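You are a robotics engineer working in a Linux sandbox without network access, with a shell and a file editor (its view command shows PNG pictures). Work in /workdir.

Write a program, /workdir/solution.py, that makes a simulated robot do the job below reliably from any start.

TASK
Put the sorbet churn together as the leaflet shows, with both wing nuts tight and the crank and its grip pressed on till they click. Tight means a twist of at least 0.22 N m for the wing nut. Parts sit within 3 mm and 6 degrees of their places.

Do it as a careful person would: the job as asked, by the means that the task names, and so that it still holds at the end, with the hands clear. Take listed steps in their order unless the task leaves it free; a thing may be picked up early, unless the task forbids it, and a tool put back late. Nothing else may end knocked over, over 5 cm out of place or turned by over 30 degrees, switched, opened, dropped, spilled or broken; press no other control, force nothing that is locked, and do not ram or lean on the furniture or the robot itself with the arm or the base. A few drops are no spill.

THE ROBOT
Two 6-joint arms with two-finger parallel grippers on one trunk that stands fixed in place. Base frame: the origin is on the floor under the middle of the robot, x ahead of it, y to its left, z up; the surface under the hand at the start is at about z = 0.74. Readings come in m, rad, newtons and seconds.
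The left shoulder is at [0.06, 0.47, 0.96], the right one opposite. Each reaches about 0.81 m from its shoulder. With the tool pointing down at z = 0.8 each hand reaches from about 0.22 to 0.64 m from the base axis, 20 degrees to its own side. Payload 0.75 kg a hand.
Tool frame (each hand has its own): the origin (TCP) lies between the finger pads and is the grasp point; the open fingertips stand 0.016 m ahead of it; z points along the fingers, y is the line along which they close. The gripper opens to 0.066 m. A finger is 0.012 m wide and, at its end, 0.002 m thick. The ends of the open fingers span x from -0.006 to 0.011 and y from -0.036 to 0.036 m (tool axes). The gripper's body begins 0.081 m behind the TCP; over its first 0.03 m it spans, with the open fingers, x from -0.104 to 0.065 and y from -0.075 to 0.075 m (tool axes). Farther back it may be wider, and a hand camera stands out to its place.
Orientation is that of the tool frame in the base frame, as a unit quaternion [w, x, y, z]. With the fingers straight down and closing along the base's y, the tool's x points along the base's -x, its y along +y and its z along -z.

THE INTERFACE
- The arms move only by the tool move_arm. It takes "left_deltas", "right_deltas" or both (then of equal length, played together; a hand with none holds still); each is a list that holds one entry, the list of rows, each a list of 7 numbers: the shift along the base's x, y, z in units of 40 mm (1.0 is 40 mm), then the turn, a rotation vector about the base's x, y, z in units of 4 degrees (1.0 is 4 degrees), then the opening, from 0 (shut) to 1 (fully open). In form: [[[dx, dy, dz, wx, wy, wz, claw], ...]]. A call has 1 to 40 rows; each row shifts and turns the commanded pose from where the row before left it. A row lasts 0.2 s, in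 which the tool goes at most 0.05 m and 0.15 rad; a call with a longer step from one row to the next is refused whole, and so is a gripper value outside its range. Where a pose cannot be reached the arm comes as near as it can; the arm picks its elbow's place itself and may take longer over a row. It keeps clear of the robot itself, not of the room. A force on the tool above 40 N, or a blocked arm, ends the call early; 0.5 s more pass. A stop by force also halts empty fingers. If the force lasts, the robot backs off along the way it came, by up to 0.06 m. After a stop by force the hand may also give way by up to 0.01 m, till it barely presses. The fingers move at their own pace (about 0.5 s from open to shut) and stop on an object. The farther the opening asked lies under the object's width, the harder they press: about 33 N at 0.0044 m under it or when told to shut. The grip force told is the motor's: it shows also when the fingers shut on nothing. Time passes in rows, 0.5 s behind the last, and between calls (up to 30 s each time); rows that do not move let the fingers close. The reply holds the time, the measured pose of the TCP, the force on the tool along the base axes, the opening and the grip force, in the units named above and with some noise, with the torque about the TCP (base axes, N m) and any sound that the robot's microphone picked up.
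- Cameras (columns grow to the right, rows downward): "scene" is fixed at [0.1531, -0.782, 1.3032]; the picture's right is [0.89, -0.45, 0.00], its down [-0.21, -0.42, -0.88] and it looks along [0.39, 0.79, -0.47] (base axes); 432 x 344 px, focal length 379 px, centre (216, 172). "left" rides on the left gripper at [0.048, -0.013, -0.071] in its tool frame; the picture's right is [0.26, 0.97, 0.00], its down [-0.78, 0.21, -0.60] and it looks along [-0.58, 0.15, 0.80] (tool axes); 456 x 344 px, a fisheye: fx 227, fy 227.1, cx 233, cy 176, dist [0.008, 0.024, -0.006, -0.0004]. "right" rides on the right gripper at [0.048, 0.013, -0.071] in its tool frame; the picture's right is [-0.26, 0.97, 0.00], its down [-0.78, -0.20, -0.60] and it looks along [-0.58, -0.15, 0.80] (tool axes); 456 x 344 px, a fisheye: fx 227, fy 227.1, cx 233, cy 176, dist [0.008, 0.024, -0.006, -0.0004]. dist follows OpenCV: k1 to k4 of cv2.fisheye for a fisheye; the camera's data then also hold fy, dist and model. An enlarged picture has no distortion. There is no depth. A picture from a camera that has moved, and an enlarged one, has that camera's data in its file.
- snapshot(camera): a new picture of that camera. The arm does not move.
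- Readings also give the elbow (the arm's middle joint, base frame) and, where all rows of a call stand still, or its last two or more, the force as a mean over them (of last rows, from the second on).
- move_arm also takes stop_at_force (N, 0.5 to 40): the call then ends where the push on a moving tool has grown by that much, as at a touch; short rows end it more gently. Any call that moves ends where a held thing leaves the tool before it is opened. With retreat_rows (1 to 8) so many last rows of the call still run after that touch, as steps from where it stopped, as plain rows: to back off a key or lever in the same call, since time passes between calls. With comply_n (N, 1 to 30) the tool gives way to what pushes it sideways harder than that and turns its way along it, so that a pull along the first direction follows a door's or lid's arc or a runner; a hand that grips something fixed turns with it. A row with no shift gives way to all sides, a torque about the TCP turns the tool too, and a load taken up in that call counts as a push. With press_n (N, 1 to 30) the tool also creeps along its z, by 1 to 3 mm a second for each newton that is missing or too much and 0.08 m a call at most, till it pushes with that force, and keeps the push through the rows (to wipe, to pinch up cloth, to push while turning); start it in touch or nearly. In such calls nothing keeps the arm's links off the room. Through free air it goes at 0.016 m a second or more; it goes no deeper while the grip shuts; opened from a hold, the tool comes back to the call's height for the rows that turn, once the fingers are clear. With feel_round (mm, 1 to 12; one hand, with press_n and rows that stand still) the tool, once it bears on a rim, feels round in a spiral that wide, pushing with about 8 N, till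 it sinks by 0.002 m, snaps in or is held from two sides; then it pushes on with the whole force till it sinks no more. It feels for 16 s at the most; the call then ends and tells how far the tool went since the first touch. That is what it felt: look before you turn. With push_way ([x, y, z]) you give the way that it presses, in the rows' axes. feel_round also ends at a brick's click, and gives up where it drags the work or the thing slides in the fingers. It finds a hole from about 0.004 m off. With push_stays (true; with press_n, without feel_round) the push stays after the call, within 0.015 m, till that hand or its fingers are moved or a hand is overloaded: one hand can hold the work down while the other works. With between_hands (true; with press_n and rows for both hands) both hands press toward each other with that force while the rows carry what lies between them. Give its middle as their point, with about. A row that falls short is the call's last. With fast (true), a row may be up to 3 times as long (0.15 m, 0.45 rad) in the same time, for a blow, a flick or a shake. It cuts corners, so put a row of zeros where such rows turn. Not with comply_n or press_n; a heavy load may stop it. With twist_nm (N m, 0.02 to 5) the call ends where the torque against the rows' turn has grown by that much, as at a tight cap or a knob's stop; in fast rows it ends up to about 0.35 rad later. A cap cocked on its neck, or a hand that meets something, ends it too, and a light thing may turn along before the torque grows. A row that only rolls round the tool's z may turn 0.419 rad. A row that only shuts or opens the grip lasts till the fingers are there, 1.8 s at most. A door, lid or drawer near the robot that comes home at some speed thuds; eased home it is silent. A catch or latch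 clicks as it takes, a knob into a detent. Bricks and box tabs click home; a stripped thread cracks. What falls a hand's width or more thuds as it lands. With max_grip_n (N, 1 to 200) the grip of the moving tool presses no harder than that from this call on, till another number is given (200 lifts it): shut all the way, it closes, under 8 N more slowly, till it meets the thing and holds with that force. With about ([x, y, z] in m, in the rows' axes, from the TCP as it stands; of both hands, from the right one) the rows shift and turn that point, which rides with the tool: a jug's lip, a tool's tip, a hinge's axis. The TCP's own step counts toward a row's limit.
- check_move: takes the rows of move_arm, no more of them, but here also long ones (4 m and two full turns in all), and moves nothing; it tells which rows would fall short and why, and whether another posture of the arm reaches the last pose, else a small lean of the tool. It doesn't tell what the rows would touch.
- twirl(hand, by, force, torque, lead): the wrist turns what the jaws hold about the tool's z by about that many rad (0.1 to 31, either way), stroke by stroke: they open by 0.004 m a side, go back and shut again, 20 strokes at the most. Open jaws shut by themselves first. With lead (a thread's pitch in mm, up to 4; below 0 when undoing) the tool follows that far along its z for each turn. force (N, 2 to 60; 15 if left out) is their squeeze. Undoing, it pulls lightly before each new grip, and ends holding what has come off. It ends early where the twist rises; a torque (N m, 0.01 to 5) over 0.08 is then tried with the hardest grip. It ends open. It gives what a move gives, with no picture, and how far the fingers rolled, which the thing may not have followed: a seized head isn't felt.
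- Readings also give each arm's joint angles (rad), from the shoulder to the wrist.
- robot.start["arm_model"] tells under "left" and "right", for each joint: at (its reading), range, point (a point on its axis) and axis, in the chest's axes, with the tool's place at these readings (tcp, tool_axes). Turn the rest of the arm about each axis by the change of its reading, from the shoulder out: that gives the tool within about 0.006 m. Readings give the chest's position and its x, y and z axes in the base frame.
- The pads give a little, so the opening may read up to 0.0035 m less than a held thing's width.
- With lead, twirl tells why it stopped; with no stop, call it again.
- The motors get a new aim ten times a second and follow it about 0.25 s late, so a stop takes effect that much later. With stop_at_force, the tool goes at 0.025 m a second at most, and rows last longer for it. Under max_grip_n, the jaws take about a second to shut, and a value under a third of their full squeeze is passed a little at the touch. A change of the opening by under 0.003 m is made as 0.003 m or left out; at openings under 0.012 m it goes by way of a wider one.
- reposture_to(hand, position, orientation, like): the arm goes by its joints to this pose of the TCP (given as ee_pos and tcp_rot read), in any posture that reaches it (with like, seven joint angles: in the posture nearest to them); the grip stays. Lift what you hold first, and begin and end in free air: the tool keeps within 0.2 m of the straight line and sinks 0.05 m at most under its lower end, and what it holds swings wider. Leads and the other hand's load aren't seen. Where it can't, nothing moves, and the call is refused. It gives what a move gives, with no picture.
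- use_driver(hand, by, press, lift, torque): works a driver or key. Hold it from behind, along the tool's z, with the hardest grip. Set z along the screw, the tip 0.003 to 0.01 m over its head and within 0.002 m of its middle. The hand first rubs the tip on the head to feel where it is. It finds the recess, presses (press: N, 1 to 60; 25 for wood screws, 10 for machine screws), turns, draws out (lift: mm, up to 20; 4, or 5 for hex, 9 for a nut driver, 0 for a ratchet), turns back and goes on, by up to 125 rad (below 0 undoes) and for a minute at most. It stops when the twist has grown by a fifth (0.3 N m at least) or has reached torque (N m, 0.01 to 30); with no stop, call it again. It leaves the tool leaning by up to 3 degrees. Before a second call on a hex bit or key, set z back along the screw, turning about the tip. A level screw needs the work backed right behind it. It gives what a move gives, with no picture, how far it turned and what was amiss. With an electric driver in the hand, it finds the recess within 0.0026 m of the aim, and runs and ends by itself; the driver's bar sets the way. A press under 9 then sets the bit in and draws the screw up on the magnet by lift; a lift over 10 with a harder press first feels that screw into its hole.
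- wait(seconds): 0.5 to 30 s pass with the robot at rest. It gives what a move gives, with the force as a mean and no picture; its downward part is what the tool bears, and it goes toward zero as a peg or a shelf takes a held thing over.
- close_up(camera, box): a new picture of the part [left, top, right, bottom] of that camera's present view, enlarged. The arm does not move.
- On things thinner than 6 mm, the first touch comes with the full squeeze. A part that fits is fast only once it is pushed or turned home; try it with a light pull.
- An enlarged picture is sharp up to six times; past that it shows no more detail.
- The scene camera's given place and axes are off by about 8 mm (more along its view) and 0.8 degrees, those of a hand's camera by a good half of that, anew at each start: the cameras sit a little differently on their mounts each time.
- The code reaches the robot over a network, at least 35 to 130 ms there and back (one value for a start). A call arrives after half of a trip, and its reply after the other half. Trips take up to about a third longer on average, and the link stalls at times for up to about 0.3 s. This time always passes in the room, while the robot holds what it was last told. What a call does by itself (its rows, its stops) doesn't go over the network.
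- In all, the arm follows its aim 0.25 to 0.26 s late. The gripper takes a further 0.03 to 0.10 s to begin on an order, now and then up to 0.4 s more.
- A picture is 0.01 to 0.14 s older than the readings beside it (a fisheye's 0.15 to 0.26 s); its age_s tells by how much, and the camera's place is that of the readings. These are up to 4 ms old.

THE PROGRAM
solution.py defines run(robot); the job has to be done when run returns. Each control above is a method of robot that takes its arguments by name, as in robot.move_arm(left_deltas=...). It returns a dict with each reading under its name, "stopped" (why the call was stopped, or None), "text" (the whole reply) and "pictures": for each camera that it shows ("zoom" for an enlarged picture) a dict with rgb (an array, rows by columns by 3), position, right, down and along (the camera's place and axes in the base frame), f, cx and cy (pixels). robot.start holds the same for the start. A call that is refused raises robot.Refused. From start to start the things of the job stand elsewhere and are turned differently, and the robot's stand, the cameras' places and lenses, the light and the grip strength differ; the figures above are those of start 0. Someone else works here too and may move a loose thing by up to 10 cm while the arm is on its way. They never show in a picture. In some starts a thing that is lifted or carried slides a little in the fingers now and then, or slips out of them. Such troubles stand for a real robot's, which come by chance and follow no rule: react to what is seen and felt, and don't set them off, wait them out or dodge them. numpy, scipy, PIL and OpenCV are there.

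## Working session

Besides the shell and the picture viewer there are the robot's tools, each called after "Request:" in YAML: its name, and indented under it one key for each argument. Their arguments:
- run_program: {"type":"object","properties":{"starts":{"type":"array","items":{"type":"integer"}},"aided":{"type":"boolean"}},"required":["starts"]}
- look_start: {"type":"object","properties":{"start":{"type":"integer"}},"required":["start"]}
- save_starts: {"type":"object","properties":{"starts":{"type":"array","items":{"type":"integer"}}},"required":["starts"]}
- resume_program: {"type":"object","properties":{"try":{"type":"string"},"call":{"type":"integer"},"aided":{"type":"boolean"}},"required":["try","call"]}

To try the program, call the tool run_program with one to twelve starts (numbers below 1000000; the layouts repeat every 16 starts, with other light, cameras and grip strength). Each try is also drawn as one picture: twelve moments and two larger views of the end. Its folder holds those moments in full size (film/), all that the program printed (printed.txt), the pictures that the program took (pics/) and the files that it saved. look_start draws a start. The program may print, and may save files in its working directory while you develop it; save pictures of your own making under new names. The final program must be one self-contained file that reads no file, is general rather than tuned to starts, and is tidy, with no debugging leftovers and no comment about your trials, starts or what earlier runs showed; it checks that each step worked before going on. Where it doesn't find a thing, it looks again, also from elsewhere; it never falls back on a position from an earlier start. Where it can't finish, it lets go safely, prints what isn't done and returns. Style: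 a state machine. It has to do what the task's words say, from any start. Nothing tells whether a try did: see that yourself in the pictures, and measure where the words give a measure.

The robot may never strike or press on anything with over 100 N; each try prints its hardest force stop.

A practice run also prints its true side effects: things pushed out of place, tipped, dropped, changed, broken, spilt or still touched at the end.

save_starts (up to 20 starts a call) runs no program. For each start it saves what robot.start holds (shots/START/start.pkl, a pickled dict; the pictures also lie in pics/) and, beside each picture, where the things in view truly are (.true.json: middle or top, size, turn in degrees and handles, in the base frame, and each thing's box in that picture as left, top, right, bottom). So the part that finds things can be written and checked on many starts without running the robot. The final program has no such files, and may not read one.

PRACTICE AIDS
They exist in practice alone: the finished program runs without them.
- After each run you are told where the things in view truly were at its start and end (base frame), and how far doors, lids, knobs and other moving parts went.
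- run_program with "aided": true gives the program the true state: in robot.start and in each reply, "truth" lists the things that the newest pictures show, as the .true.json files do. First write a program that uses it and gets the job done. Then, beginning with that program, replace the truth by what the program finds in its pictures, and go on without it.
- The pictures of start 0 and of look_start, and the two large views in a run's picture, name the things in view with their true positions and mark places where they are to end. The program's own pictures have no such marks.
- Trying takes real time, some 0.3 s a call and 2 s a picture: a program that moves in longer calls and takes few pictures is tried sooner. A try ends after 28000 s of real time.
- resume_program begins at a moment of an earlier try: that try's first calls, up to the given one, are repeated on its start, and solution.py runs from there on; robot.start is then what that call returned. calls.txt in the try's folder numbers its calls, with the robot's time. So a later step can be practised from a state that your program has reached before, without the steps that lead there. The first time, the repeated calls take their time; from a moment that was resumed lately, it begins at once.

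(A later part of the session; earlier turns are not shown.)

```bash
cd /workdir; ls; wc -l src/*.py; cat src/h_churn.py
```

```text
build.py
dev
mont.py
pics
resume.txt
runs
shots
solution.py
src
start0
v
  147 src/a_geometry.py
  275 src/b_shapes.py
  310 src/c_vision.py
  172 src/d_arm.py
  208 src/e_plan.py
  242 src/f_bench.py
  242 src/g_hands.py
  266 src/h_churn.py
  125 src/i_job.py
 1987 total


# ---------------------------------------------------------------------------------------------------- assembly

Seat = collections.namedtuple('Seat', 'on z entry stations guide')
# For each part: what it sits on and how high (mm); the height over that seat at which it enters something and those
# by which it goes on down; and the loose part over which it slides.
SEATS = {'can': Seat('tub', 18, 130, (118, 98, 55, 25, 14, 8, 3), None),
         'pack': Seat('tub', 18, 130, (115, 96, 55, 20, 9, 3), None),
         'dasher': Seat('can', 4, 130, (112, 95, 55, 25, 14, 5), None),
         'lid': Seat('can', 120, 82, (75, 66, 56, 35, 14, 10, 4), 'dasher'),
         'bridge': Seat('tub', 172, 48, (40, 32, 29, 20, 10, 3), None),
         'bush': Seat('bridge', 2, 48, (41, 32, 23, 13, 4), 'dasher'),
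         'nut': Seat('bridge', 12, 14, (16, 11), None), 'crank': Seat('dasher', 181, 17, (19, 11), 'dasher'),
         'grip': Seat('crank', 9, 27, (29, 21, 14), 'crank')}
CLEAR, WING_ROOM = 16 * MM, 52 * MM
RELATIVE = (3, 3, 3, .4, .4, .8)


class Churn(Handler):
    """Fits the parts into the tub. The idle hand's camera watches from the side."""

    def __init__(self, robot):
        super().__init__(robot)
        self.posts = {}

    def base(self, name, tub):
        """The pose of the part of that name in the churn: as measured, or as it is to be in a tub at that pose."""
        if name == 'tub':
            return tub
        part, seat = self.named(name)[0], SEATS[name]
        return part.pose if part.fitted else raised(self.base(seat.on, tub), seat.z * MM)

    def seats(self, name, tub):
        """The free places for a part in the churn."""
        below = self.base(SEATS[name].on, tub)
        if name != 'crank':
            below = raised(flat(below), below[2, 3] - TABLE)
        axis = below @ shift(z=SEATS[name].z * MM)
        spins = turn('z', np.arange(0, 2 * np.pi / len(KINDS[name].alike) - .01, 15 * DEG))
        if name == 'pack':
            places = axis @ turn('z', np.arange(45, 360, 90) * DEG) @ shift(CAP)
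        elif name == 'nut':
            places = np.concatenate([axis @ shift(k * STUD) @ spins for k in both(1)])
        elif name == 'crank':
            places = axis @ turn('z', both(np.pi / 2))
        elif name == 'bridge':
            places = axis[None]
        else:
            places = axis @ shift(PIN * (name == 'grip')) @ spins
        taken = [part.pose for part in self.named(name) if part.fitted]
        return np.array([place for place in places if all(norm((place - other)[:2, 3]) > .04 for other in taken)])

    def like_seats(self, part):
        return (self.seats(part.name, self.tub.pose)[:, None] @ part.kind.alike).reshape(-1, 4, 4)

    def nearest_seat(self, part, pose):
        seats = self.like_seats(part)
        return seats[norm(offset(seats, pose[None]) * (1, 1, 1, .05, .05, .05)).argmin()]

    def lift(self, part):
        """How far a part is lifted straight up when it is taken."""
        inside = norm(part.pose[:2, 3] - self.tub.pose[:2, 3]) < .13 and part.pose[2, 3] > TABLE + .012
        return SEATS[part.name].entry * MM + CLEAR if inside else NECK + .02 if part.kind.swings else HOVER

    def plan(self, part, early=False):
        """The next move of a part; an early one only takes it out of the tub's way."""
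        room = stop_room = goal_room = self.room(part)
        tub = self.tub.pose
        if early:
            tub = self.tub_goal()
            ghost = move(tub @ inv(self.tub.pose), self.tub.skin)
            stop_room, goal_room = Room(room.heights, [ghost]), Room(self.ground, [ghost])
        return cheapest_move(part, self.lift(part), self.seats(part.name, tub), SEATS[part.name].entry * MM + CLEAR,
                             lambda: self.stops(part), (room, stop_room, goal_room), early)

    def watch(self, arm):
        """Takes the idle arm to where its camera sees the churn from the side."""
        tub, q = self.posts.get(arm.hand, (None, None))
        if tub is None or norm((tub - self.tub.pose)[:3, 3]) > .02:
            target, side = move(self.tub.pose, (0, 0, .18)), np.array([-.2, -SIDE[arm.hand], .7])
            tall = Room(self.room().heights, [move(self.tub.pose, lattice(both(130), both(130), (290, 300), 4))])
            q, stray = tall.vantages(arm, target, .42, side, .15, self.rng)
            q = q[(stray + .3 * norm(q[:, 3:] - (0, 1, 0))).argmin()]
            self.posts[arm.hand] = self.tub.pose, q
        if abs(arm.q - q).max() > .06:
            self.travel(arm, q)

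    def views(self, points, part, pose):
        """Both cameras' pictures of the points, each tied to the churn by what it shows of it beside a part at pose."""
        built, whole = self.built(part)
        near = move(self.tub.pose, whole.points)
        away = norm(near - points.mean(0))
        near, pictures = near[away < away.min() + .06], []
        for arm in self.arms.values():
            picture, other = arm.look(np.r_[points, near]), self.other(arm)
            picture.fingers += fingers(other.tool, other.gap) + [(BODY, other.tool)]
            fit = Fit(whole, self.tub.pose, doubt(self.tub.pose, RELATIVE, frame(p=near.mean(0))), [picture],
                      self.others(part, *built) + [(part.shape, pose)])
            if fit.quality > LEAST_QUALITY['tub'] and abs(offset(self.tub.pose, fit.pose)[5]) < 1.5 * DEG:
                picture.anchor(self.tub.pose, fit)
                pictures.append(picture)
        if not pictures:
            raise Lost(self.tub)
        return pictures

    def gauge_load(self, arm):
        """Measures the held part against the churn, and anew what it is to slide over."""
        load, tool = arm.load, arm.tool
        part, guess = load.part, tool @ load.pose
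        pictures = self.views(move(guess, part.shape.points), part, guess)
        pose = self.measure(part, tool @ load.swung(SWINGS[:7]), (2, 2, 2, 2, 3, 3), pictures, tool)
        if pose is None:
            raise Trouble(f'the {part.name} does not sit in the fingers as it should')
        load.pose = inv(tool) @ pose
        for guide in self.named(SEATS[part.name].guide):
            fit = Fit(guide.shape, guide.pose, doubt(guide.pose, (.3, .3, .3, .3, .3, 1)), pictures, self.others(guide), 1.5 * MM)
            guide.put(fit.pose)

    def height(self, arm, goal):
        """How far the held part is over a pose."""
        return (arm.tool @ arm.load.pose - goal)[2, 3]

    def way_in(self, part, goal):
        """The poses by which a part goes down to its seat; the first is just over where it enters."""
        seat = SEATS[part.name]
        heights = np.array([seat.entry + 5, *seat.stations]) * MM
        poses = raised(goal, heights)
        if part.name == 'lid':
            top = move(self.named('dasher')[0].pose, (0, 0, .198))
            poses[:, :2, 3] += np.outer(np.interp(heights, (.035, .075), (0, 1)), (top - goal[:3, 3])[:2])
        return poses

    def line_up(self, arm, goal):
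        """Brings the held part, by sight, to just over where it enters. Returns its seat as last measured."""
        load = arm.load
        self.watch(self.other(arm))
        self.travel(arm, inverse(arm.hand, raised(self.way_in(load.part, goal)[0] @ inv(load.pose), CLEAR)))
        if load.part.name == 'nut':
            for angle in np.array(both(2.9)) * (1 if arm.q[5] > 0 else -1):
                arm.spin(angle)
        for height in (5 * MM, 0, 0):
            before = load.pose
            self.gauge_load(arm)
            goal = self.nearest_seat(load.part, goal)
            pose = self.way_in(load.part, goal)[0]
            arm.settle(raised(pose @ inv(load.pose), height), load.pose[:3, 3], (1 if height else .4) * MM)
            if not height and norm(offset(before, load.pose) * (1, 1, 1, .05, .05, .05)) < 1.2 * MM:
                break
        return goal

    def sink(self, arm, pose, slack=3 * MM):
        """Lets the held part down to a pose; where it bears on a rim, it feels round for the hole."""
        arm.line(pose @ inv(arm.load.pose))
        for _ in range(2):
            height = self.height(arm, pose)
            if height > slack and arm.force[2] < 12:
                arm.line(raised(pose @ inv(arm.load.pose), max(height - 5 * MM, 0)))
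        if self.height(arm, pose) > slack:
            arm.press(10, feel_round=4)
        if self.height(arm, pose) > slack:
            raise Trouble(f'the {arm.load.part.name} does not go in')

    def best_seat(self, arm, holds):
        """The seat that the hand reaches best, and with which of the poses that the part may have in it; or None."""
        part = arm.load.part
        goals = self.like_seats(part)
        tools = (goals[:, None] @ inv(holds)).reshape(-1, 4, 4)
        costs = self.room().cost(arm.hand, tools, arm.load.width + OPENING, SEATS[part.name].entry * MM + CLEAR)
        k = costs.argmin()
        return (goals[k // len(holds)], holds[k % len(holds)]) if costs[k] < np.inf else None

    def choose_seat(self, arm):
        """The seat for the held part. A hanging part is left to swing anew till the hand can lean as it has to."""
        load = arm.load
        for extra in (12, 22, 4, None):
            choice = self.best_seat(arm, load.pose[None])
            if choice:
                return choice[0]
            choice = load.part.kind.swings and extra and self.best_seat(arm, load.swung(range(-90, 91, 5)))
            if not choice:
                raise Trouble(f'the {load.part.name} cannot be brought to its place as it is held')
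            tool = raised(choice[0] @ inv(choice[1]), SEATS[load.part.name].entry * MM + CLEAR)
            lean = turn('y', extra * DEG * np.sign(tool[2, 0]))
            self.watch(self.other(arm))
            self.travel(arm, inverse(arm.hand, tool @ shift(z=.012) @ lean @ shift(z=-.012)))
            self.dangle(arm)
            self.feel(arm)

    def insert(self, arm, goal):
        goal = self.line_up(arm, goal)
        poses = self.way_in(arm.load.part, goal)
        for pose in poses[1:]:
            if self.height(arm, pose) > 0:
                self.sink(arm, pose)
        if arm.load.part.name in ('can', 'pack'):
            arm.settle(poses[-1] @ inv(arm.load.pose), arm.load.pose[:3, 3], .4 * MM, 8)
        elif arm.load.part.name not in ('nut', 'crank', 'grip'):
            arm.line(goal @ inv(arm.load.pose))

    def start_nut(self, arm):
        """Presses the held nut on its thread, turns it in and lets go."""
        load = arm.load
        arm.press(3)
        arm.roll(min(Q_HIGH[5] - arm.q[5], np.pi), .3, press_n=3, push_way=[0, 0, -1], twist_nm=.15)
        load.part.put(arm.tool @ load.pose)
        arm.relax()
        arm.load = None
        arm.grip(WING_ROOM)

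    def stroke(self, arm, nut, angle, step, twist):
        """Takes a nut on its stud anew, turns it on and lets go. Tells whether the twist came to that much."""
        self.sight(arm, nut, (1.5, 1.5, 2, .5, .5, 10), range(0, 61, 15))
        tools = raised(flat(nut.pose), nut.pose[2, 3] - TABLE) @ nut.kind.alike @ nut.kind.grasps[0]
        rolls = inverse(arm.hand, tools)[:, 5]
        k = np.where(rolls > Q_LOW[5], rolls, np.inf).argmin()
        arm.spin(rolls[k] - arm.q[5])
        arm.settle(tools[k], close=1.3 * MM)
        arm.grip(0)
        before = arm.q[5]
        stopped = arm.roll(min(Q_HIGH[5] - before, angle), step, twist_nm=twist)['stopped']
        nut.put(nut.pose @ turn('z', before - arm.q[5]))
        arm.grip(WING_ROOM)
        if stopped:
            arm.rise(10 * MM)
        return 'torque' in (stopped or '')

    def screw(self, arm, nut):
        """Runs a nut down, stroke by stroke, and tightens it."""
        for _ in range(20):
            if self.stroke(arm, nut, 6, .3, .12) and self.stroke(arm, nut, 1.2, .03, .34):
                return
        raise Trouble('the nut does not get tight')

    def check(self, part):
        """Measures a part where it has been let go, and tells how far it is from its nearest seat."""
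        pictures = self.views(move(part.pose, part.shape.points), part, part.pose)
        tilt = .3 if part.name == 'pack' else 1.5
        fit = max((Fit(part.shape, guess, doubt(guess, (2, 2, 2, tilt, tilt, 3)), pictures, self.others(part))
                   for guess in (self.nearest_seat(part, part.pose), part.pose)), key=lambda fit: fit.quality)
        if fit.quality < LEAST_QUALITY[part.name]:
            raise Lost(part)
        part.put(fit.pose)
        return offset(self.nearest_seat(part, part.pose), part.pose)

    def back_out(self, arm):
        """Lifts a hand, and what it holds, clear of what is round it."""
        if arm.load:
            arm.load.part.put(arm.tool @ arm.load.pose)
            lowest = arm.load.part.skin[:, 2].min()
            top = self.room().grown[2][Room.cell(arm.load.part.skin)].max()
            if lowest < top:
                arm.rise(top - lowest + 5 * MM)
            return
        if arm.claw == 0:
            arm.grip(arm.spread)
        if self.room().over(move(arm.tool, hand_points(arm.gap)), 2).min() < .02:
            arm.rise(HOVER)

    def find_again(self, part):
        """Looks for a part that is not where it was: in its seat if it may have fallen there, else round about."""
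        if part is self.tub:
            return self.find_tub(self.use('left' if self.arms['right'].load else 'right'))
        near = part.middle * (1, 1, 0) + UP * TABLE
        part.put(None)
        self.search(near)
```

```bash
cd /workdir; cat src/i_job.py; cat dev/cfg.py dev/e2.py dev/hook.py build.py dev/lg.sh
```

```text
# --------------------------------------------------------------------------------------------------------- job

ORDER = ('can', 'pack', 'dasher', 'lid', 'bridge', 'bush', 'nut', 'crank', 'grip')
PATIENCE = 8


class Job:
    """The state machine. Each state is a method that returns the name of the next one."""

    def __init__(self, robot):
        self.churn, self.state, self.move = Churn(robot), 'survey', None
        self.trouble, self.mishaps = None, collections.Counter()

    @property
    def arm(self):
        return self.churn.arms[self.move.hand]

    def step(self):
        try:
            self.state = getattr(self, self.state)()
        except Trouble as trouble:
            print(f'{self.state}: {trouble}')
            self.trouble = trouble
            self.mishaps[self.move and self.move.part] += 1
            self.state = 'recover' if max(self.mishaps.values()) < PATIENCE else None

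    def recover(self):
        """Frees the hands, and finds out where things are."""
        churn = self.churn
        for arm in churn.arms.values():
            if arm.load and not arm.load.fills(arm.gap):
                arm.load.part.put(arm.tool @ arm.load.pose)
                self.trouble, arm.load = Lost(arm.load.part), None
            churn.back_out(arm)
        if isinstance(self.trouble, Lost):
            churn.find_again(self.trouble.part)
        if not (self.move and self.arm.load):
            return 'choose'
        churn.feel(self.arm)
        return 'insert' if self.move.is_goal and self.mishaps[self.move.part] % 3 else 'put_back'

    def put_back(self):
        self.churn.put_back(self.churn.use(self.move.hand))
        return 'choose'

    def survey(self):
        self.churn.survey(self.churn.calibrate())
        return 'choose'

    def choose(self):
        churn = self.churn
        churn.search()
        if not any(part.fitted for part in churn.parts) and not churn.tub_is_handy():
            return 'draw_tub'
        churn.reserved = np.zeros((0, 3))
        for name in ORDER:
            moves = [churn.plan(part) for part in churn.named(name) if not part.fitted]
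            if moves:
                return self.begin(moves)
        return None

    def begin(self, moves):
        self.move = min(moves, key=lambda move: move.cost)
        if self.move.cost == np.inf:
            raise Trouble(f'no hand can move the {self.move.part.name}')
        return 'pick'

    def draw_tub(self):
        plan = self.churn.plan_draw()
        self.churn.reserve(*plan[1:])
        parts = self.churn.in_the_way()
        if parts:
            wide = [part for part in parts if part.name in ('can', 'lid')]
            moves = [self.churn.plan(part, early=True) for part in wide]
            if all(move.cost == np.inf for move in moves):
                moves += [self.churn.plan(part, early=True) for part in parts if part not in wide]
            return self.begin(moves)
        self.churn.draw(*plan)
        return 'choose'

    def pick(self):
        move = self.move
        self.churn.pick(self.churn.use(move.hand, move.part.middle), move.part, move.grasp, move.width, self.churn.lift(move.part))
        return 'insert' if move.is_goal else 'set_down'

    def set_down(self):
        self.churn.set_down(self.churn.use(self.move.hand, self.move.pose[:3, 3]), self.move.pose)
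        return 'choose'

    def insert(self):
        self.move = self.move._replace(pose=self.churn.choose_seat(self.arm))
        self.churn.insert(self.arm, self.move.pose)
        return {'nut': 'screw', 'crank': 'click', 'grip': 'click'}.get(self.move.part.name, 'let_go')

    def screw(self):
        self.churn.start_nut(self.arm)
        self.churn.screw(self.arm, self.move.part)
        self.churn.back_out(self.arm)
        return 'check'

    def click(self):
        for force in (8, 14, 20, 26):
            reply = self.arm.press(force)
            if 'click' in reply['text']:
                break
        self.arm.relax()
        return 'let_go'

    def let_go(self):
        self.churn.release(self.arm)
        self.arm.grip(OPEN)
        return 'check'

    def check(self):
        print('miss', self.churn.check(self.move.part) / ([MM] * 3 + [DEG] * 3))
        self.move.part.fitted = True
        return 'choose'


def run(robot):
    job = Job(robot)
    while job.state:
        job.step()
def stop(job): return sum(job.mishaps.values())>2
def prep(job):
    for a in job.churn.arms.values(): a.aim=nudged(a.aim,np.zeros(6))
    job.mishaps=collections.Counter();p=job.churn.named('bridge')[0];p.put(flat(p.pose))
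    for a in job.churn.arms.values(): a.slop=np.ones(6);a.spread=OPEN
    s0=Churn.stroke
    def stroke(s,arm,nut,*a):
        r=s0(s,arm,nut,*a);L('   truth',[t[1:] for t in truths('nut') if t[1][2]>.8]);return r
    Churn.stroke=stroke
def after(job,robot):
    b=job.churn;a=b.use('right');nut=[n for n in b.named('nut') if n.fitted][0]
    a.claw=WING_ROOM/OPEN;t=nut.pose@nut.kind.grasps[0];b.travel(a,inverse('right',raised(t,.04)));a.reach(raised(t,.015));a.reach(t)
    b.stroke(a,nut,.01,.03,.3);a.grip(0)
    for k in range(22): a.roll(.04 if k<10 else .1)
    a.grip(WING_ROOM);b.sight(a,nut);L(truths('nut'))
exec(open('/workdir/dev/hook.py').read())
def run(robot):
    robot,job=begin(robot)
    job=job or Job(robot)
    cfg=dict(globals());exec(open('/workdir/dev/cfg.py').read(),cfg)
    b=job.churn
    try:
        cfg.get('prep',lambda job:0)(job)
        while job.state:
            m=job.move
            checkpoint(job,job.state+(f' {m.part.name} {m.hand} cost{m.cost:.1f} lean{slant(-(m.part.pose@m.grasp)[:3,2])/DEG:.0f}/{slant(-(m.pose@m.grasp)[:3,2])/DEG:.0f} {m.part.pose[:2,3]/MM}->{m.pose[:2,3]/MM}' if job.state=='pick' else ''))
            if cfg['stop'](job): break
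            job.step()
    except Exception as e:
        import traceback;L(traceback.format_exc());print('CRASH',job.state,repr(e),[(f.name,f.lineno) for f in traceback.extract_tb(e.__traceback__)][-3:])
    if 'after' in cfg:
        try: cfg['after'](job,robot)
        except Exception as e:
            import traceback;L(traceback.format_exc());print('CRASH after',repr(e))
    if b.bare is not None: showmap(b)
# ---- development harness
import pickle as _pk, os as _os, sys as _sys, time as _time
np.set_printoptions(precision=1, suppress=True, linewidth=200)
class Tap:
    def __init__(s, rb):
        s.rb=rb; s.n=0; s.start=rb.start; s.Refused=rb.Refused; s.truth=rb.start.get('truth'); s.log=open('log.txt','a',buffering=1); s.r=rb.start
    def __getattr__(s, name):
        def call(**kw):
            s.n+=1
            r=getattr(s.rb,name)(**kw)
            if r.get('truth'): s.truth=r['truth']
            if 'clock' in r and 'left_ee_pos' in r:
                s.r=r
                extra=[l for l in r['text'].split('\n') if l and not l.startswith(('left_','right_','chest','clock','left joint','right joint'))]
                h=kw.get('hand') or ('left' if 'left_deltas' in kw else 'right')
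                o={k:v for k,v in kw.items() if 'deltas' not in k}
                if name!='wait' or extra:
                    rows=np.array(kw.get(h+'_deltas',[[[0]*7]])[0])
                    L(f"#{s.n} t{r['clock']:.0f} {name[:4]} {h[0]} {o or ''} n{len(rows)} d{rows[:,:3].sum(0)*40} p{np.array(r[h+'_ee_pos'])*1e3} F{r[h+'_wrist_force']} T{r[h+'_wrist_torque'][2]} q{r[h+'_joint angles'][-1]:.2f} gap{r[h+'_finger_gap']*1e3:.1f} {[e[:260] for e in extra] or ''}")
            return r
        return call
def L(*a): print(*a,file=_tap.log)
def fmt(v): return np.r_[v[:3]/MM,v[3:]/DEG]
_fit0=Fit.__init__;_nfit=[0]
def _fit(s,shape,guess,cov,pictures,others=(),*a,**k):
    _fit0(s,shape,guess,cov,pictures,others,*a,**k)
    name=[n for n,v in SHAPES.items() if v is shape];name=name[0] if name else 'whole';_nfit[0]+=1
    L(f"  fit{_nfit[0]} #{_tap.n} {name} q{s.quality:.2f} n{s.count} d{fmt(offset(guess,s.pose))} sd{fmt(np.sqrt(np.diag(s.covariance)))} at{s.pose[:3,3]/MM} y{heading(s.pose[:,0])/DEG:.1f}")
    ims=[]
    for p in pictures[:2]:
        im=p.rgb.copy()
        for u in p.outline(shape,s.pose,others)[1]: cv2.circle(im,(int(u[0]*16),int(u[1]*16)),10,(255,0,255),-1,cv2.LINE_AA,4)
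        ims.append(cv2.copyMakeBorder(im,0,max(0,456-im.shape[0]),0,0,0)[:456])
    if ims: cv2.imwrite(f'fits/{_nfit[0]:03d}_{name}.jpg',np.hstack(ims)[...,::-1])
    if DUMP and name not in('tub','whole'):
        _pk.dump((name,guess,cov,s.pose,[(p.rgb,p.f,p.lens,p.centre,p.pose,[m for _,m in p.fingers],p.slack) for p in pictures],[([n for n,v in SHAPES.items() if v is a][0],b) for a,b in others],a,k),open(f'fits/{_nfit[0]:03d}.pkl','wb'))
Fit.__init__=_fit;DUMP=1
class _P(_pk.Pickler):
    def persistent_id(s,o):
        if o is _tap: return 'robot'
        if isinstance(o,Kind): return 'K'+o.name
        if isinstance(o,Shape): return 'S'+([n for n,v in SHAPES.items() if v is o]+['finger'])[0]
        if isinstance(o,type) and o.__module__==__name__: return 'C'+o.__name__
class _U(_pk.Unpickler):
    def persistent_load(s,k): return _tap if k=='robot' else KINDS[k[1:]] if k[0]=='K' else SHAPES.get(k[1:],FINGER) if k[0]=='S' else globals()[k[1:]]
def checkpoint(job,tag):
    _P(open(f'ck/{_tap.n}.pkl','wb'),2).dump(job);L(f'== {tag} #{_tap.n} cpu{_time.process_time():.0f}')
def begin(robot):
    global _tap
    for d in('fits','ck'): _os.makedirs(d,exist_ok=True)
    _tap=Tap(robot)
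    if robot.start['clock']>0:
        t,n=open('/workdir/resume.txt').read().split();_tap.n=int(n)
        return _tap,_U(open(f'/workdir/runs/{t}/ck/{n}.pkl','rb')).load()
    return _tap,None
TN={'churn tub':'tub','churn can':'can','cold pack':'pack','dasher':'dasher','can lid':'lid','churn bridge':'bridge','brass bush':'bush','wing nut':'nut','crank':'crank','crank grip':'grip'}
def truths(name=None): return [(TN[t['name']],t['centre'],t['yaw'],t['tilt']) for t in _tap.truth or [] if t['name'] in TN and name in(None,TN[t['name']])]
def showmap(b,name='map.png'):
    r=b.room();im=np.dstack([np.clip((r.heights-TABLE)*900,0,255)]*3).astype(np.uint8);im[b.bare&(r.heights<TABLE+.001)]=(0,90,0)
    cv2.imwrite(name,im[60:290,60:420][::-1,::-1])

_line0=Arm.line
def _line(s,pose,*a,**k):
    q0=s.q;l0=s.lead.copy();r=_line0(s,pose,*a,**k)
    L(f"     miss{fmt(s.miss(pose))} want{(inverse(s.hand,pose)-q0)[:3]/DEG} got{(s.q-q0)[:3]/DEG} lead{l0[:3]/DEG}>{s.lead[:3]/DEG}");return r
Arm.line=_line
_l0=Lost.__init__
Lost.__init__=lambda s,p,*a: Trouble.__init__(s,p) if isinstance(p,str) else _l0(s,p,*a)
import glob,sys
s=''.join(open(f).read() for f in sorted(glob.glob('/workdir/src/*.py')))
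open('/workdir/dev/prog.py','w').write(s)
if len(sys.argv)>1:
    open('/workdir/solution.py','w').write(s+('' if sys.argv[1]=='final' else '\n\n'+open('/workdir/dev/'+sys.argv[1]+'.py').read()))
print(s.count('\n'),'lines')
# lg.sh run from-pattern [to]  : log without calls (with 'to': with calls)
f=$(ls -d /workdir/runs/$1* | head -1)/log.txt
if [ -z "$3" ]; then sed -n "/$2/,\$p" $f | grep -v '^#\|== choose\|== draw_tub\|^ *miss'; else sed -n "/$2/,/$3/p" $f; fi | sed 's/ want.*//; s/ sd\[[^]]*\]//; s/  */ /g; s/\[ /[/g; s/ \]/]/g; s/ cpu[0-9]*//; s/ move / /; s/-0\. /0 /g; s/\. / /g; s/\.\]/]/g; s/, / /g' | awk '/^ miss/{printf "%s",$0;next}{printf "\n%s",$0}END{print ""}' | cut -c1-${W:-190}
```

```bash
cd /workdir; cat src/a_geometry.py src/b_shapes.py
```

```text
"""Puts the sorbet churn together.

The hand cameras first calibrate the arms on the tub and find the parts. The tub is drawn to where the right hand
can stand upright over both studs. Then each part is picked up, measured in the fingers, lined up by sight, set in
its place and checked. `Job` at the end of the file is the state machine; lengths are metres unless marked mm.
"""
import collections
import itertools

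import cv2
import numpy as np
from scipy.linalg import block_diag
from scipy.optimize import least_squares
from scipy.spatial import ConvexHull
from scipy.spatial.transform import Rotation

cv2.setNumThreads(1)
MM, DEG = 1e-3, np.pi / 180
TABLE = .74
UP = np.array([0., 0., 1.])
HANDS = ('right', 'left')


class Trouble(Exception):
    """A step that did not work as it should."""


# ---------------------------------------------------------------------------------------------------- geometry

def norm(v):
    return np.linalg.norm(v, axis=-1)


def unit(v):
    return v / (norm(v)[..., None] + 1e-12)


def wrap(angle, period=2 * np.pi):
    return (angle + period / 2) % period - period / 2


def both(size):
    return -size, size


def frame(R=np.eye(3), p=(0, 0, 0)):
    R, p = np.asarray(R, float), np.asarray(p, float)
    M = np.zeros(np.broadcast_shapes(R.shape[:-2], p.shape[:-1]) + (4, 4))
    M[..., :3, :3], M[..., :3, 3], M[..., 3, 3] = R, p, 1
    return M


def shift(x=0., y=0., z=0.):
    return frame(p=np.stack(np.broadcast_arrays(x, y, z), -1))


def turn(axis, angle):
    """Frames turned about the x, y or z axis."""
    i, j = {'x': (1, 2), 'y': (2, 0), 'z': (0, 1)}[axis]
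    M = np.tile(np.eye(4), np.shape(angle) + (1, 1))
    M[..., i, i] = M[..., j, j] = np.cos(angle)
    M[..., j, i], M[..., i, j] = np.sin(angle), -np.sin(angle)
    return M


def inv(M):
    R = np.swapaxes(M[..., :3, :3], -1, -2)
    return frame(R, -(R @ M[..., :3, 3:])[..., 0])


def move(M, points):
    """The points carried by each of the frames."""
    points = np.asarray(points, float)
    offset = M[..., :3, 3] if points.ndim == 1 else M[..., None, :3, 3]
    return points @ np.swapaxes(M[..., :3, :3], -1, -2) + offset


def nudged(M, step):
    """M shifted by step[:3] and turned about its own origin by step[3:], both in the outer frame's axes."""
    return frame(Rotation.from_rotvec(step[3:]).as_matrix() @ M[:3, :3], M[:3, 3] + step[:3])


def offset(A, B):
    """The step that nudges A into B."""
    R, way = B[..., :3, :3] @ np.swapaxes(A[..., :3, :3], -1, -2), B[..., :3, 3] - A[..., :3, 3]
    return np.concatenate([way, Rotation.from_matrix(R.reshape(-1, 3, 3)).as_rotvec().reshape(way.shape)], -1)


def raised(M, height):
    return shift(z=height) @ M


def backed(tool, length):
    return tool @ shift(z=-length)


def flat(M):
    """The pose that stands upright on the table under M."""
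    return shift(*M[:2, 3], TABLE) @ turn('z', heading(M[:, 0]))


def heading(v):
    return np.arctan2(v[..., 1], v[..., 0])


def slant(v):
    """The angle between a direction and straight up."""
    return np.arccos(np.clip(unit(v)[..., 2], -1, 1))


# -------------------------------------------------------------------------------------------------- kinematics

SHOULDER = {'left': np.array([.06, .47, .96]), 'right': np.array([.06, -.47, .96])}
SIDE = {'left': -1, 'right': 1}
ELBOW, FOREARM, WRIST = (.05955, .3), .3, .1998
Q_LOW = np.array([-2.9, -1.7, .55, -2.4, .3, -2.95])
Q_HIGH = np.array([2.9, 1.15, 2.95, 2.4, 2.05, 2.95])
DOWN = turn('y', np.pi)


def links(hand, q):
    """The frames of the upper arm, the forearm and the tool for joint angles q."""
    q, s = np.moveaxis(q, -1, 0), SIDE[hand]
    upper = frame(p=SHOULDER[hand]) @ turn('z', s * q[0]) @ turn('y', q[1])
    fore = upper @ shift(ELBOW[0], 0, ELBOW[1]) @ turn('y', q[2])
    wrist = fore @ shift(z=FOREARM) @ turn('z', s * q[3]) @ turn('y', q[4])
    return upper, fore, wrist @ turn('z', s * q[5]) @ shift(z=WRIST)


def forward(hand, q):
    return links(hand, q)[2]


def inverse(hand, M):
    """Joint angles for tool poses; a pose out of reach gives a stretched elbow, which `within` rejects."""
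    w = M[..., :3, 3] - WRIST * M[..., :3, 2] - SHOULDER[hand]
    upper, bend = np.hypot(*ELBOW), np.arctan2(*ELBOW)
    e = np.arccos(np.clip((norm(w) ** 2 - upper ** 2 - FOREARM ** 2) / (2 * upper * FOREARM), -1, 1))
    lift = slant(w) - np.arctan2(FOREARM * np.sin(e), upper + FOREARM * np.cos(e))
    W = turn('y', -lift - e) @ turn('z', -heading(w)) @ M
    s = SIDE[hand]
    return np.stack([s * heading(w), lift - bend, e + bend, s * heading(W[..., 2]), slant(W[..., :3, 2]),
                     s * np.arctan2(W[..., 2, 1], -W[..., 2, 0])], -1)


def within(q, spare=0.):
    return np.all((q > Q_LOW + spare) & (q < Q_HIGH - spare), -1)


# ------------------------------------------------------------------------------------------------------ shapes

COLOURS = ('blue', 'green', 'red', 'yellow', 'wood', 'pale', 'metal', 'dark')
SHARP = np.zeros((2, 3))


class Convex:
    """A convex piece: half-spaces, cut by a round wall about the z of its frame if it has a radius."""

    def __init__(self, planes, radius=None, pose=np.eye(4)):
        self.planes, self.radius, self.pose = np.array(planes, float), radius, pose
        self.lines, self.circles = [], []

    def moved(self, M):
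        piece = Convex(self.planes, self.radius, M @ self.pose)
        piece.lines, piece.circles = self.lines, self.circles
        return piece

    def span(self, eye, points, grow, widen):
        """Where the rays from eye to the points enter and leave the piece, as fractions of their length."""
        R, p = self.pose[:3, :3], self.pose[:3, 3]
        o, d = (eye - p) @ R, (points - eye) @ R
        rate = d @ self.planes[:, :3].T
        rate[rate == 0] = 1e-12
        t = (grow - self.planes[:, 3] - o @ self.planes[:, :3].T) / rate
        a, b = np.where(rate < 0, t, -9.).max(1), np.where(rate > 0, t, 9.).min(1)
        if self.radius:
            o, d = o[..., :2], d[:, :2] + 1e-9
            A, B = (d * d).sum(1), (d * o).sum(1)
            disc = B * B - A * ((o * o).sum(-1) - (self.radius + widen) ** 2)
            root = np.sqrt(np.maximum(disc, 0))
            a, b = np.maximum(a, (-B - root) / A), np.where(disc > 0, np.minimum(b, (root - B) / A), -9.)
        return a, b


def hull(corners, pose=np.eye(4)):
    """The convex piece with these corners (mm). A blunt edge carries its faces' normals: it shows only in outline."""
    corners = np.array(corners, float) * MM
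    faces = ConvexHull(corners)
    piece = Convex(np.unique(faces.equations.round(7), axis=0), None, pose)
    for i, triangle in enumerate(faces.simplices):
        for k, j in enumerate(faces.neighbors[i]):
            normals = faces.equations[[i, j], :3]
            if i < j and normals[0] @ normals[1] < .999:
                piece.lines.append((*corners[np.delete(triangle, k)], normals * (normals[0] @ normals[1] > .64)))
    return piece


def box(xs, ys, zs, pose=np.eye(4)):
    return hull(list(itertools.product(xs, ys, zs)), pose)


def rod(radius, bottom, top, x=0., rims=(True, True)):
    """An upright cylinder (mm); rims tells which of its two rims show as edges."""
    piece = Convex([(0, 0, -1, bottom * MM), (0, 0, 1, -top * MM)], radius * MM, shift(x * MM))
    piece.circles = [z * MM for z, shows in zip((bottom, top), rims) if shows]
    return piece


def bore(radius, bottom, top, x=0.):
    """A hole of which only the upper rim shows."""
    return rod(radius, bottom, top, x, (False, True))


def ring(radius, z, angles):
    return [(radius * np.cos(a * DEG), radius * np.sin(a * DEG), z) for a in angles]


class Shape:
    """Solids, each (colour, body, holes...), with points along their edges."""

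    def __init__(self, solids, step=MM):
        self.solids, self.walls, runs, faces = solids, [], [], []

        def spread(length):
            n = max(2, int(length / step))
            return (np.arange(n) + .5) / n

        for colour, body, *holes in solids:
            for piece in (body, *holes):
                own = [(a + np.outer(.04 + .92 * spread(norm(b - a)), b - a), unit(b - a), normals)
                       for a, b, normals in piece.lines]
                for z in piece.circles:
                    a = 2 * np.pi * spread(2 * np.pi * piece.radius)
                    own.append((np.c_[piece.radius * np.cos(a), piece.radius * np.sin(a), z + 0 * a],
                                np.c_[-np.sin(a), np.cos(a), 0 * a], SHARP))
                for p, d, normals in own:
                    faces += [normals @ piece.pose[:3, :3].T] * len(p)
                    runs.append((move(piece.pose, p), np.broadcast_to(d, p.shape) @ piece.pose[:3, :3].T,
                                 np.full(len(p), COLOURS.index(colour)), np.full(len(p), len(runs))))
            if body.radius:
                bottom, top = body.planes[0, 3], -body.planes[1, 3]
                self.walls.append((body, bottom + (top - bottom) * spread(top - bottom), COLOURS.index(colour)))
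        self.fixed = [np.concatenate(column) for column in zip(*runs)]
        self.points, self.faces = self.fixed[0], np.array(faces)
        self.middle = (self.points.min(0) + self.points.max(0)) / 2
        self.radius = norm(self.points - self.middle).max() + 2 * MM

    def edges(self, eye):
        """Edge points, directions, colours and edge numbers as seen from eye, with the outlines of round walls."""
        shown = (self.faces * (eye - self.points)[:, None]).sum(-1).prod(-1) <= 0
        runs = [[column[shown] for column in self.fixed]]
        for body, z, colour in self.walls:
            o = move(inv(body.pose), eye)
            half = np.arccos(min(1., body.radius / (norm(o[:2]) + 1e-9)))
            for a in heading(o) + np.array(both(half)) if half > .2 else ():
                points = move(body.pose @ turn('z', a), np.c_[body.radius + 0 * z, 0 * z, z])
                runs.append((points, np.tile(body.pose[:3, 2], (len(z), 1)), np.full(len(z), colour),
                             np.full(len(z), self.fixed[3][-1] + len(runs))))
        return [np.concatenate(column) for column in zip(*runs)]

    def strike(self, eye, points, grow=-.15 * MM):
        """How far along each ray from eye to a point the shape begins (1: it does not), and its colour there."""
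        first, colours = np.ones(len(points)), np.full(len(points), -1)
        eye = np.broadcast_to(eye, points.shape)
        d = points - eye
        t = np.clip((d * (self.middle - eye)).sum(1) / (d * d).sum(1), 0, 1)
        near = np.flatnonzero(norm(eye + t[:, None] * d - self.middle) < self.radius + max(grow, 0))
        eye, points = eye[near], points[near]
        for colour, body, *holes in self.solids if len(near) else ():
            a, b = body.span(eye, points, grow, grow)
            a = np.maximum(a, 0)
            for hole in holes:
                into, out = hole.span(eye, points, abs(grow) + 1e-6, 1e-6 - grow)
                a = np.where((into <= a) & (out > a), out, a)
            hit = (a < b) & (a < first[near])
            first[near[hit]], colours[near[hit]] = a[hit], COLOURS.index(colour)
        return first, colours

    def hides(self, pose, eye, points, grow=-.15 * MM):
        """Which of the points the shape hides from the eye when it stands at pose."""
        back = inv(pose)
        return self.strike(move(back, eye), move(back, points), grow)[0] < 1

    def from_above(self, pose, step):
        """The points where upright rays on a grid meet the shape, and its colours there."""
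        points = move(pose, self.points)
        low, high = points.min(0) - MM, points.max(0) + MM
        x, y = np.meshgrid(*[np.arange(low[k] + .6 * step, high[k], step) for k in range(2)])
        top, bottom = (np.c_[x.ravel(), y.ravel(), np.full(x.size, z)] for z in (high[2], low[2]))
        t, colours = self.strike(move(inv(pose), top), move(inv(pose), bottom), 0)
        return (top + t[:, None] * (bottom - top))[t < 1], colours[t < 1]


def tub_shape():
    inside = rod(85.5, 18, 140, rims=(False, False))
    return Shape([('wood', rod(96.3, 0, 140), bore(85.5, 18, 140)),
                  ('wood', rod(97.4, 18.5, 36), inside), ('wood', rod(97.4, 105, 122), inside)]
                 + [('green', box((k * 97.6, k * 125.1), both(12.8), (100, 170))) for k in both(1)]
                 + [('metal', bore(3.7, 170, 198, k * STUD / MM)) for k in both(1)]
                 + [('wood', box((54.5, 85.5), both(2.9), (18, 120), turn('z', k * np.pi / 2))) for k in range(4)], 2 * MM)


def pack_shape():
    facets = np.linspace(-36.1, 36.1, 9)
    body = hull([p for z in (0, 114.5) for p in ring(81.9, z, facets) + ring(55.3, z, both(36.1))], shift(-CAP))
    body.lines = [(a, b, normals) for a, b, normals in body.lines if min(a[0], b[0]) > .05 or a[1] * b[1] > 0]
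    hollow = rod(55.3, 0, 114.5, -CAP / MM, (False, False))
    for z in (0, 114.5):
        arc = np.array(ring(55.3, z, facets)) * MM
        body.lines += [(a, b, SHARP) for a, b in zip(arc, arc[1:])]
    return Shape([('blue', body, hollow), ('pale', rod(10.1, 114.5, 148.2))])


def nut_shape():
    wing = ((6.8, 3.8), (20.5, 9), (20.5, 22), (6.8, 17.3))
    return Shape([('metal', rod(10, 0, 16.2), bore(4.2, 0, 16.2))]
                 + [('metal', hull([(k * x, y, z) for y in both(2.7) for x, z in wing])) for k in both(1)])


def grip_shape():
    levels = [ring(r, z, np.arange(22.5, 360, 45)) for r, z in ((12.2, 0), (12.2, 28), (14.5, 41), (13.4, 50), (6.8, 55))]
    stem, head = hull(sum(levels[:2], [])), hull(sum(levels[1:], []))
    for piece in (stem, head):
        piece.lines = [line for line in piece.lines if not np.allclose((line[0][2], line[1][2]), 28 * MM)]
    return Shape([('wood', stem, rod(4.2, 0, 28, rims=(True, False))), ('wood', head)])


def dasher_shape():
    return Shape([('metal', rod(4.5, 0, 8)), ('metal', rod(6.85, 8, 181)), ('metal', box(both(4.2), both(4.2), (181, 197.5)))]
                 + [('pale', box((k * 29.5, k * 39.5), both(6), (12.5, 106))) for k in both(1)]
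                 + [('pale', box(both(29.5), both(3.5), (z - 5.7, z + 5.7))) for z in (21, 60, 99)])


STUD, CAP, PIN, NECK = .112, .068, .072, .168
SHAPES = {
    'tub': tub_shape(), 'pack': pack_shape(), 'nut': nut_shape(), 'grip': grip_shape(), 'dasher': dasher_shape(),
    'can': Shape([('metal', rod(45, 0, 128), bore(42.2, 4, 128)), ('metal', bore(9.2, 4, 14), bore(6, 4, 14))]),
    'lid': Shape([('metal', rod(41, 0, 8, rims=(True, False)), rod(7.4, 0, 30, rims=(True, False))),
                  ('metal', rod(47, 8, 12), rod(7.4, 0, 30, rims=(False, False))),
                  ('metal', rod(15, 12, 30), bore(7.4, 0, 30))]),
    'bridge': Shape([('green', box(both(128), both(18), (0, 12)), rod(11, 0, 12),
                      *[rod(4.5, 0, 12, k * STUD / MM) for k in both(1)])]
                    + [('green', box((k * 34.5, k * 77.5), both(2.8), (12, 17.5))) for k in both(1)]),
    'bush': Shape([('yellow', rod(10, 0, 10, rims=(True, False)), rod(7.3, 0, 22, rims=(True, False))),
                   ('yellow', rod(16, 10, 22), bore(7.3, 0, 22))]),
    'crank': Shape([('red', box(both(13), both(13), (0, 18)), box(both(5.5), both(5.5), (0, 18))),
                    ('red', box((13, 81.5), both(7.3), (0, 9))), ('metal', rod(4, 9, 36, PIN / MM))]),
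}


def finger_shape():
    tip, neck, base, root = ([(x, y, z) for x in xs for y in ys] for xs, ys, z in (
        ((-5.2, 6), (1, 3.2), 17), ((-20, 21), (6.5, 22), -38), ((-28, 33), (8, 25), -53), ((-24, 26), (8, 25), -80)))
    return Shape([('dark', hull(tip + neck)), ('dark', hull(neck + base + root))], 7 * MM)


FINGER, OPEN = finger_shape(), .066
BODY = Shape([('dark', box(both(22), both(75), (-105, -78))), ('dark', box((38, 65), both(24), (-90, -64))),
              ('dark', box((-104, 40), both(32), (-235, -84)))], 20 * MM)


def fingers(tool, gap):
    """The two fingers of a tool as (shape, pose)."""
    return [(FINGER, tool @ np.diag([1., k, 1, 1]) @ shift(y=gap / 2)) for k in both(1)]


# ------------------------------------------------------------------------------------------------------- parts

def lying(shape, down):
    """The pose of a shape that rests, over the origin, on the face of its hull that is nearest to facing down."""
    normals = ConvexHull(shape.points).equations[:, :3]
    normal = normals[(normals @ unit(np.array(down, float))).argmax()]
    pose = frame(Rotation.align_vectors([-UP], [normal])[0].as_matrix())
    points = move(pose, shape.points)
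    return shift(*-(points.min(0) + points.max(0))[:2] / 2, -points[:, 2].min()) @ pose


def pinches(point, width, azimuths, leans, reach=6):
    """Grasps as (tool in the part's frame, width) that close level on a point (mm), from above or leaning.

    The point lies `reach` mm ahead of the TCP. At azimuth 0 the fingers close along the part's y.
    """
    return [(frame(p=np.array(point) * MM) @ turn('z', a * DEG) @ turn('y', -lean * DEG) @ DOWN @ shift(z=-reach * MM),
             width * MM) for a in azimuths for lean in leans]


class Kind:
    """What parts of one sort share: shape, turns about z that leave it alike, ways to rest and grasps.

    Rough grasps serve only to move it over the table. A part that swings is left to hang upright in the fingers.
    """

    def __init__(self, name, symmetry, usual, other, grasps, rough=(), swings=False):
        self.name, self.shape, self.swings = name, SHAPES[name], swings
        self.alike = turn('z', np.arange(symmetry) * 2 * np.pi / symmetry)
        self.rests = [lying(self.shape, down) for down in usual + other]
        self.usual = self.rests[:len(usual)]
        self.grasps, self.widths = (np.array(column) for column in zip(*grasps, *rough))
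        self.fitting = np.arange(len(self.grasps)) < len(grasps)

    def yaws(self, rest):
        """The turns on the table under which a resting part looks different."""
        period = 360 / len(self.alike) if abs(rest[2, 2]) > .99 else 360
        return np.arange(0, period, min(15, .3 / self.shape.radius) if period > 15 else 15) * DEG


FOOT, HEAD, LEANS = (0, 0, -1), (0, 0, 1), range(-35, 51, 5)
KINDS = {kind.name: kind for kind in (
    Kind('tub', 2, [FOOT], [], [(turn('z', a * DEG) @ grasp, width) for a in (-55, -40, -25, -11, 11, 25, 40, 55)
                                for grasp, width in pinches((0, 91, 130), 11, (0, 180), range(-30, 51, 10), 8)]),
    Kind('can', 24, [FOOT], [(1, 0, 0), HEAD], pinches((0, 43.6, 116), 3, (0, 180), LEANS)),
    Kind('pack', 1, [FOOT], [(1, 0, 0), (-1, 0, 0)], pinches((0, 0, 138), 20.5, range(0, 360, 15), range(-40, 51, 10), 11)),
    Kind('dasher', 2, [(0, 1, 0)], [], pinches((0, 0, NECK / MM), 13, (90,), range(-130, 131, 5), 13.5), swings=True),
    Kind('lid', 24, [FOOT], [HEAD], pinches((0, 0, 22), 30, (0,), LEANS, 9)),
    Kind('bridge', 2, [FOOT], [HEAD, (0, 1, 0)],
         [g for x in (0, -12) for g in pinches((x, 0, 7), 36, (0,), LEANS, 12)]),
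    Kind('bush', 24, [FOOT], [HEAD, (1, 0, -.5)], pinches((0, 0, 17), 32, (0,), LEANS, 12)),
    Kind('nut', 2, [FOOT], [(.4, 1, -.1), HEAD], pinches((0, 0, 11), 20, (0,), (0,), 10),
         pinches((0, 0, 10), 20, (0, -20, 20), LEANS, 10) + pinches((0, 0, 15), 41, (90,), LEANS, 10)),
    Kind('crank', 1, [FOOT, (0, 1, 0), (0, -1, 0)], [HEAD], pinches((0, 0, 10), 26, (0, 180), LEANS, 10)
         + pinches((PIN / MM, 0, 27), 8, (90, 270), range(-90, 91, 5), 12)),
    Kind('grip', 8, [(1, 0, -.05)], [FOOT], pinches((0, 0, 24), 22.5, (0,), range(-90, 91, 5), 9)))}
```

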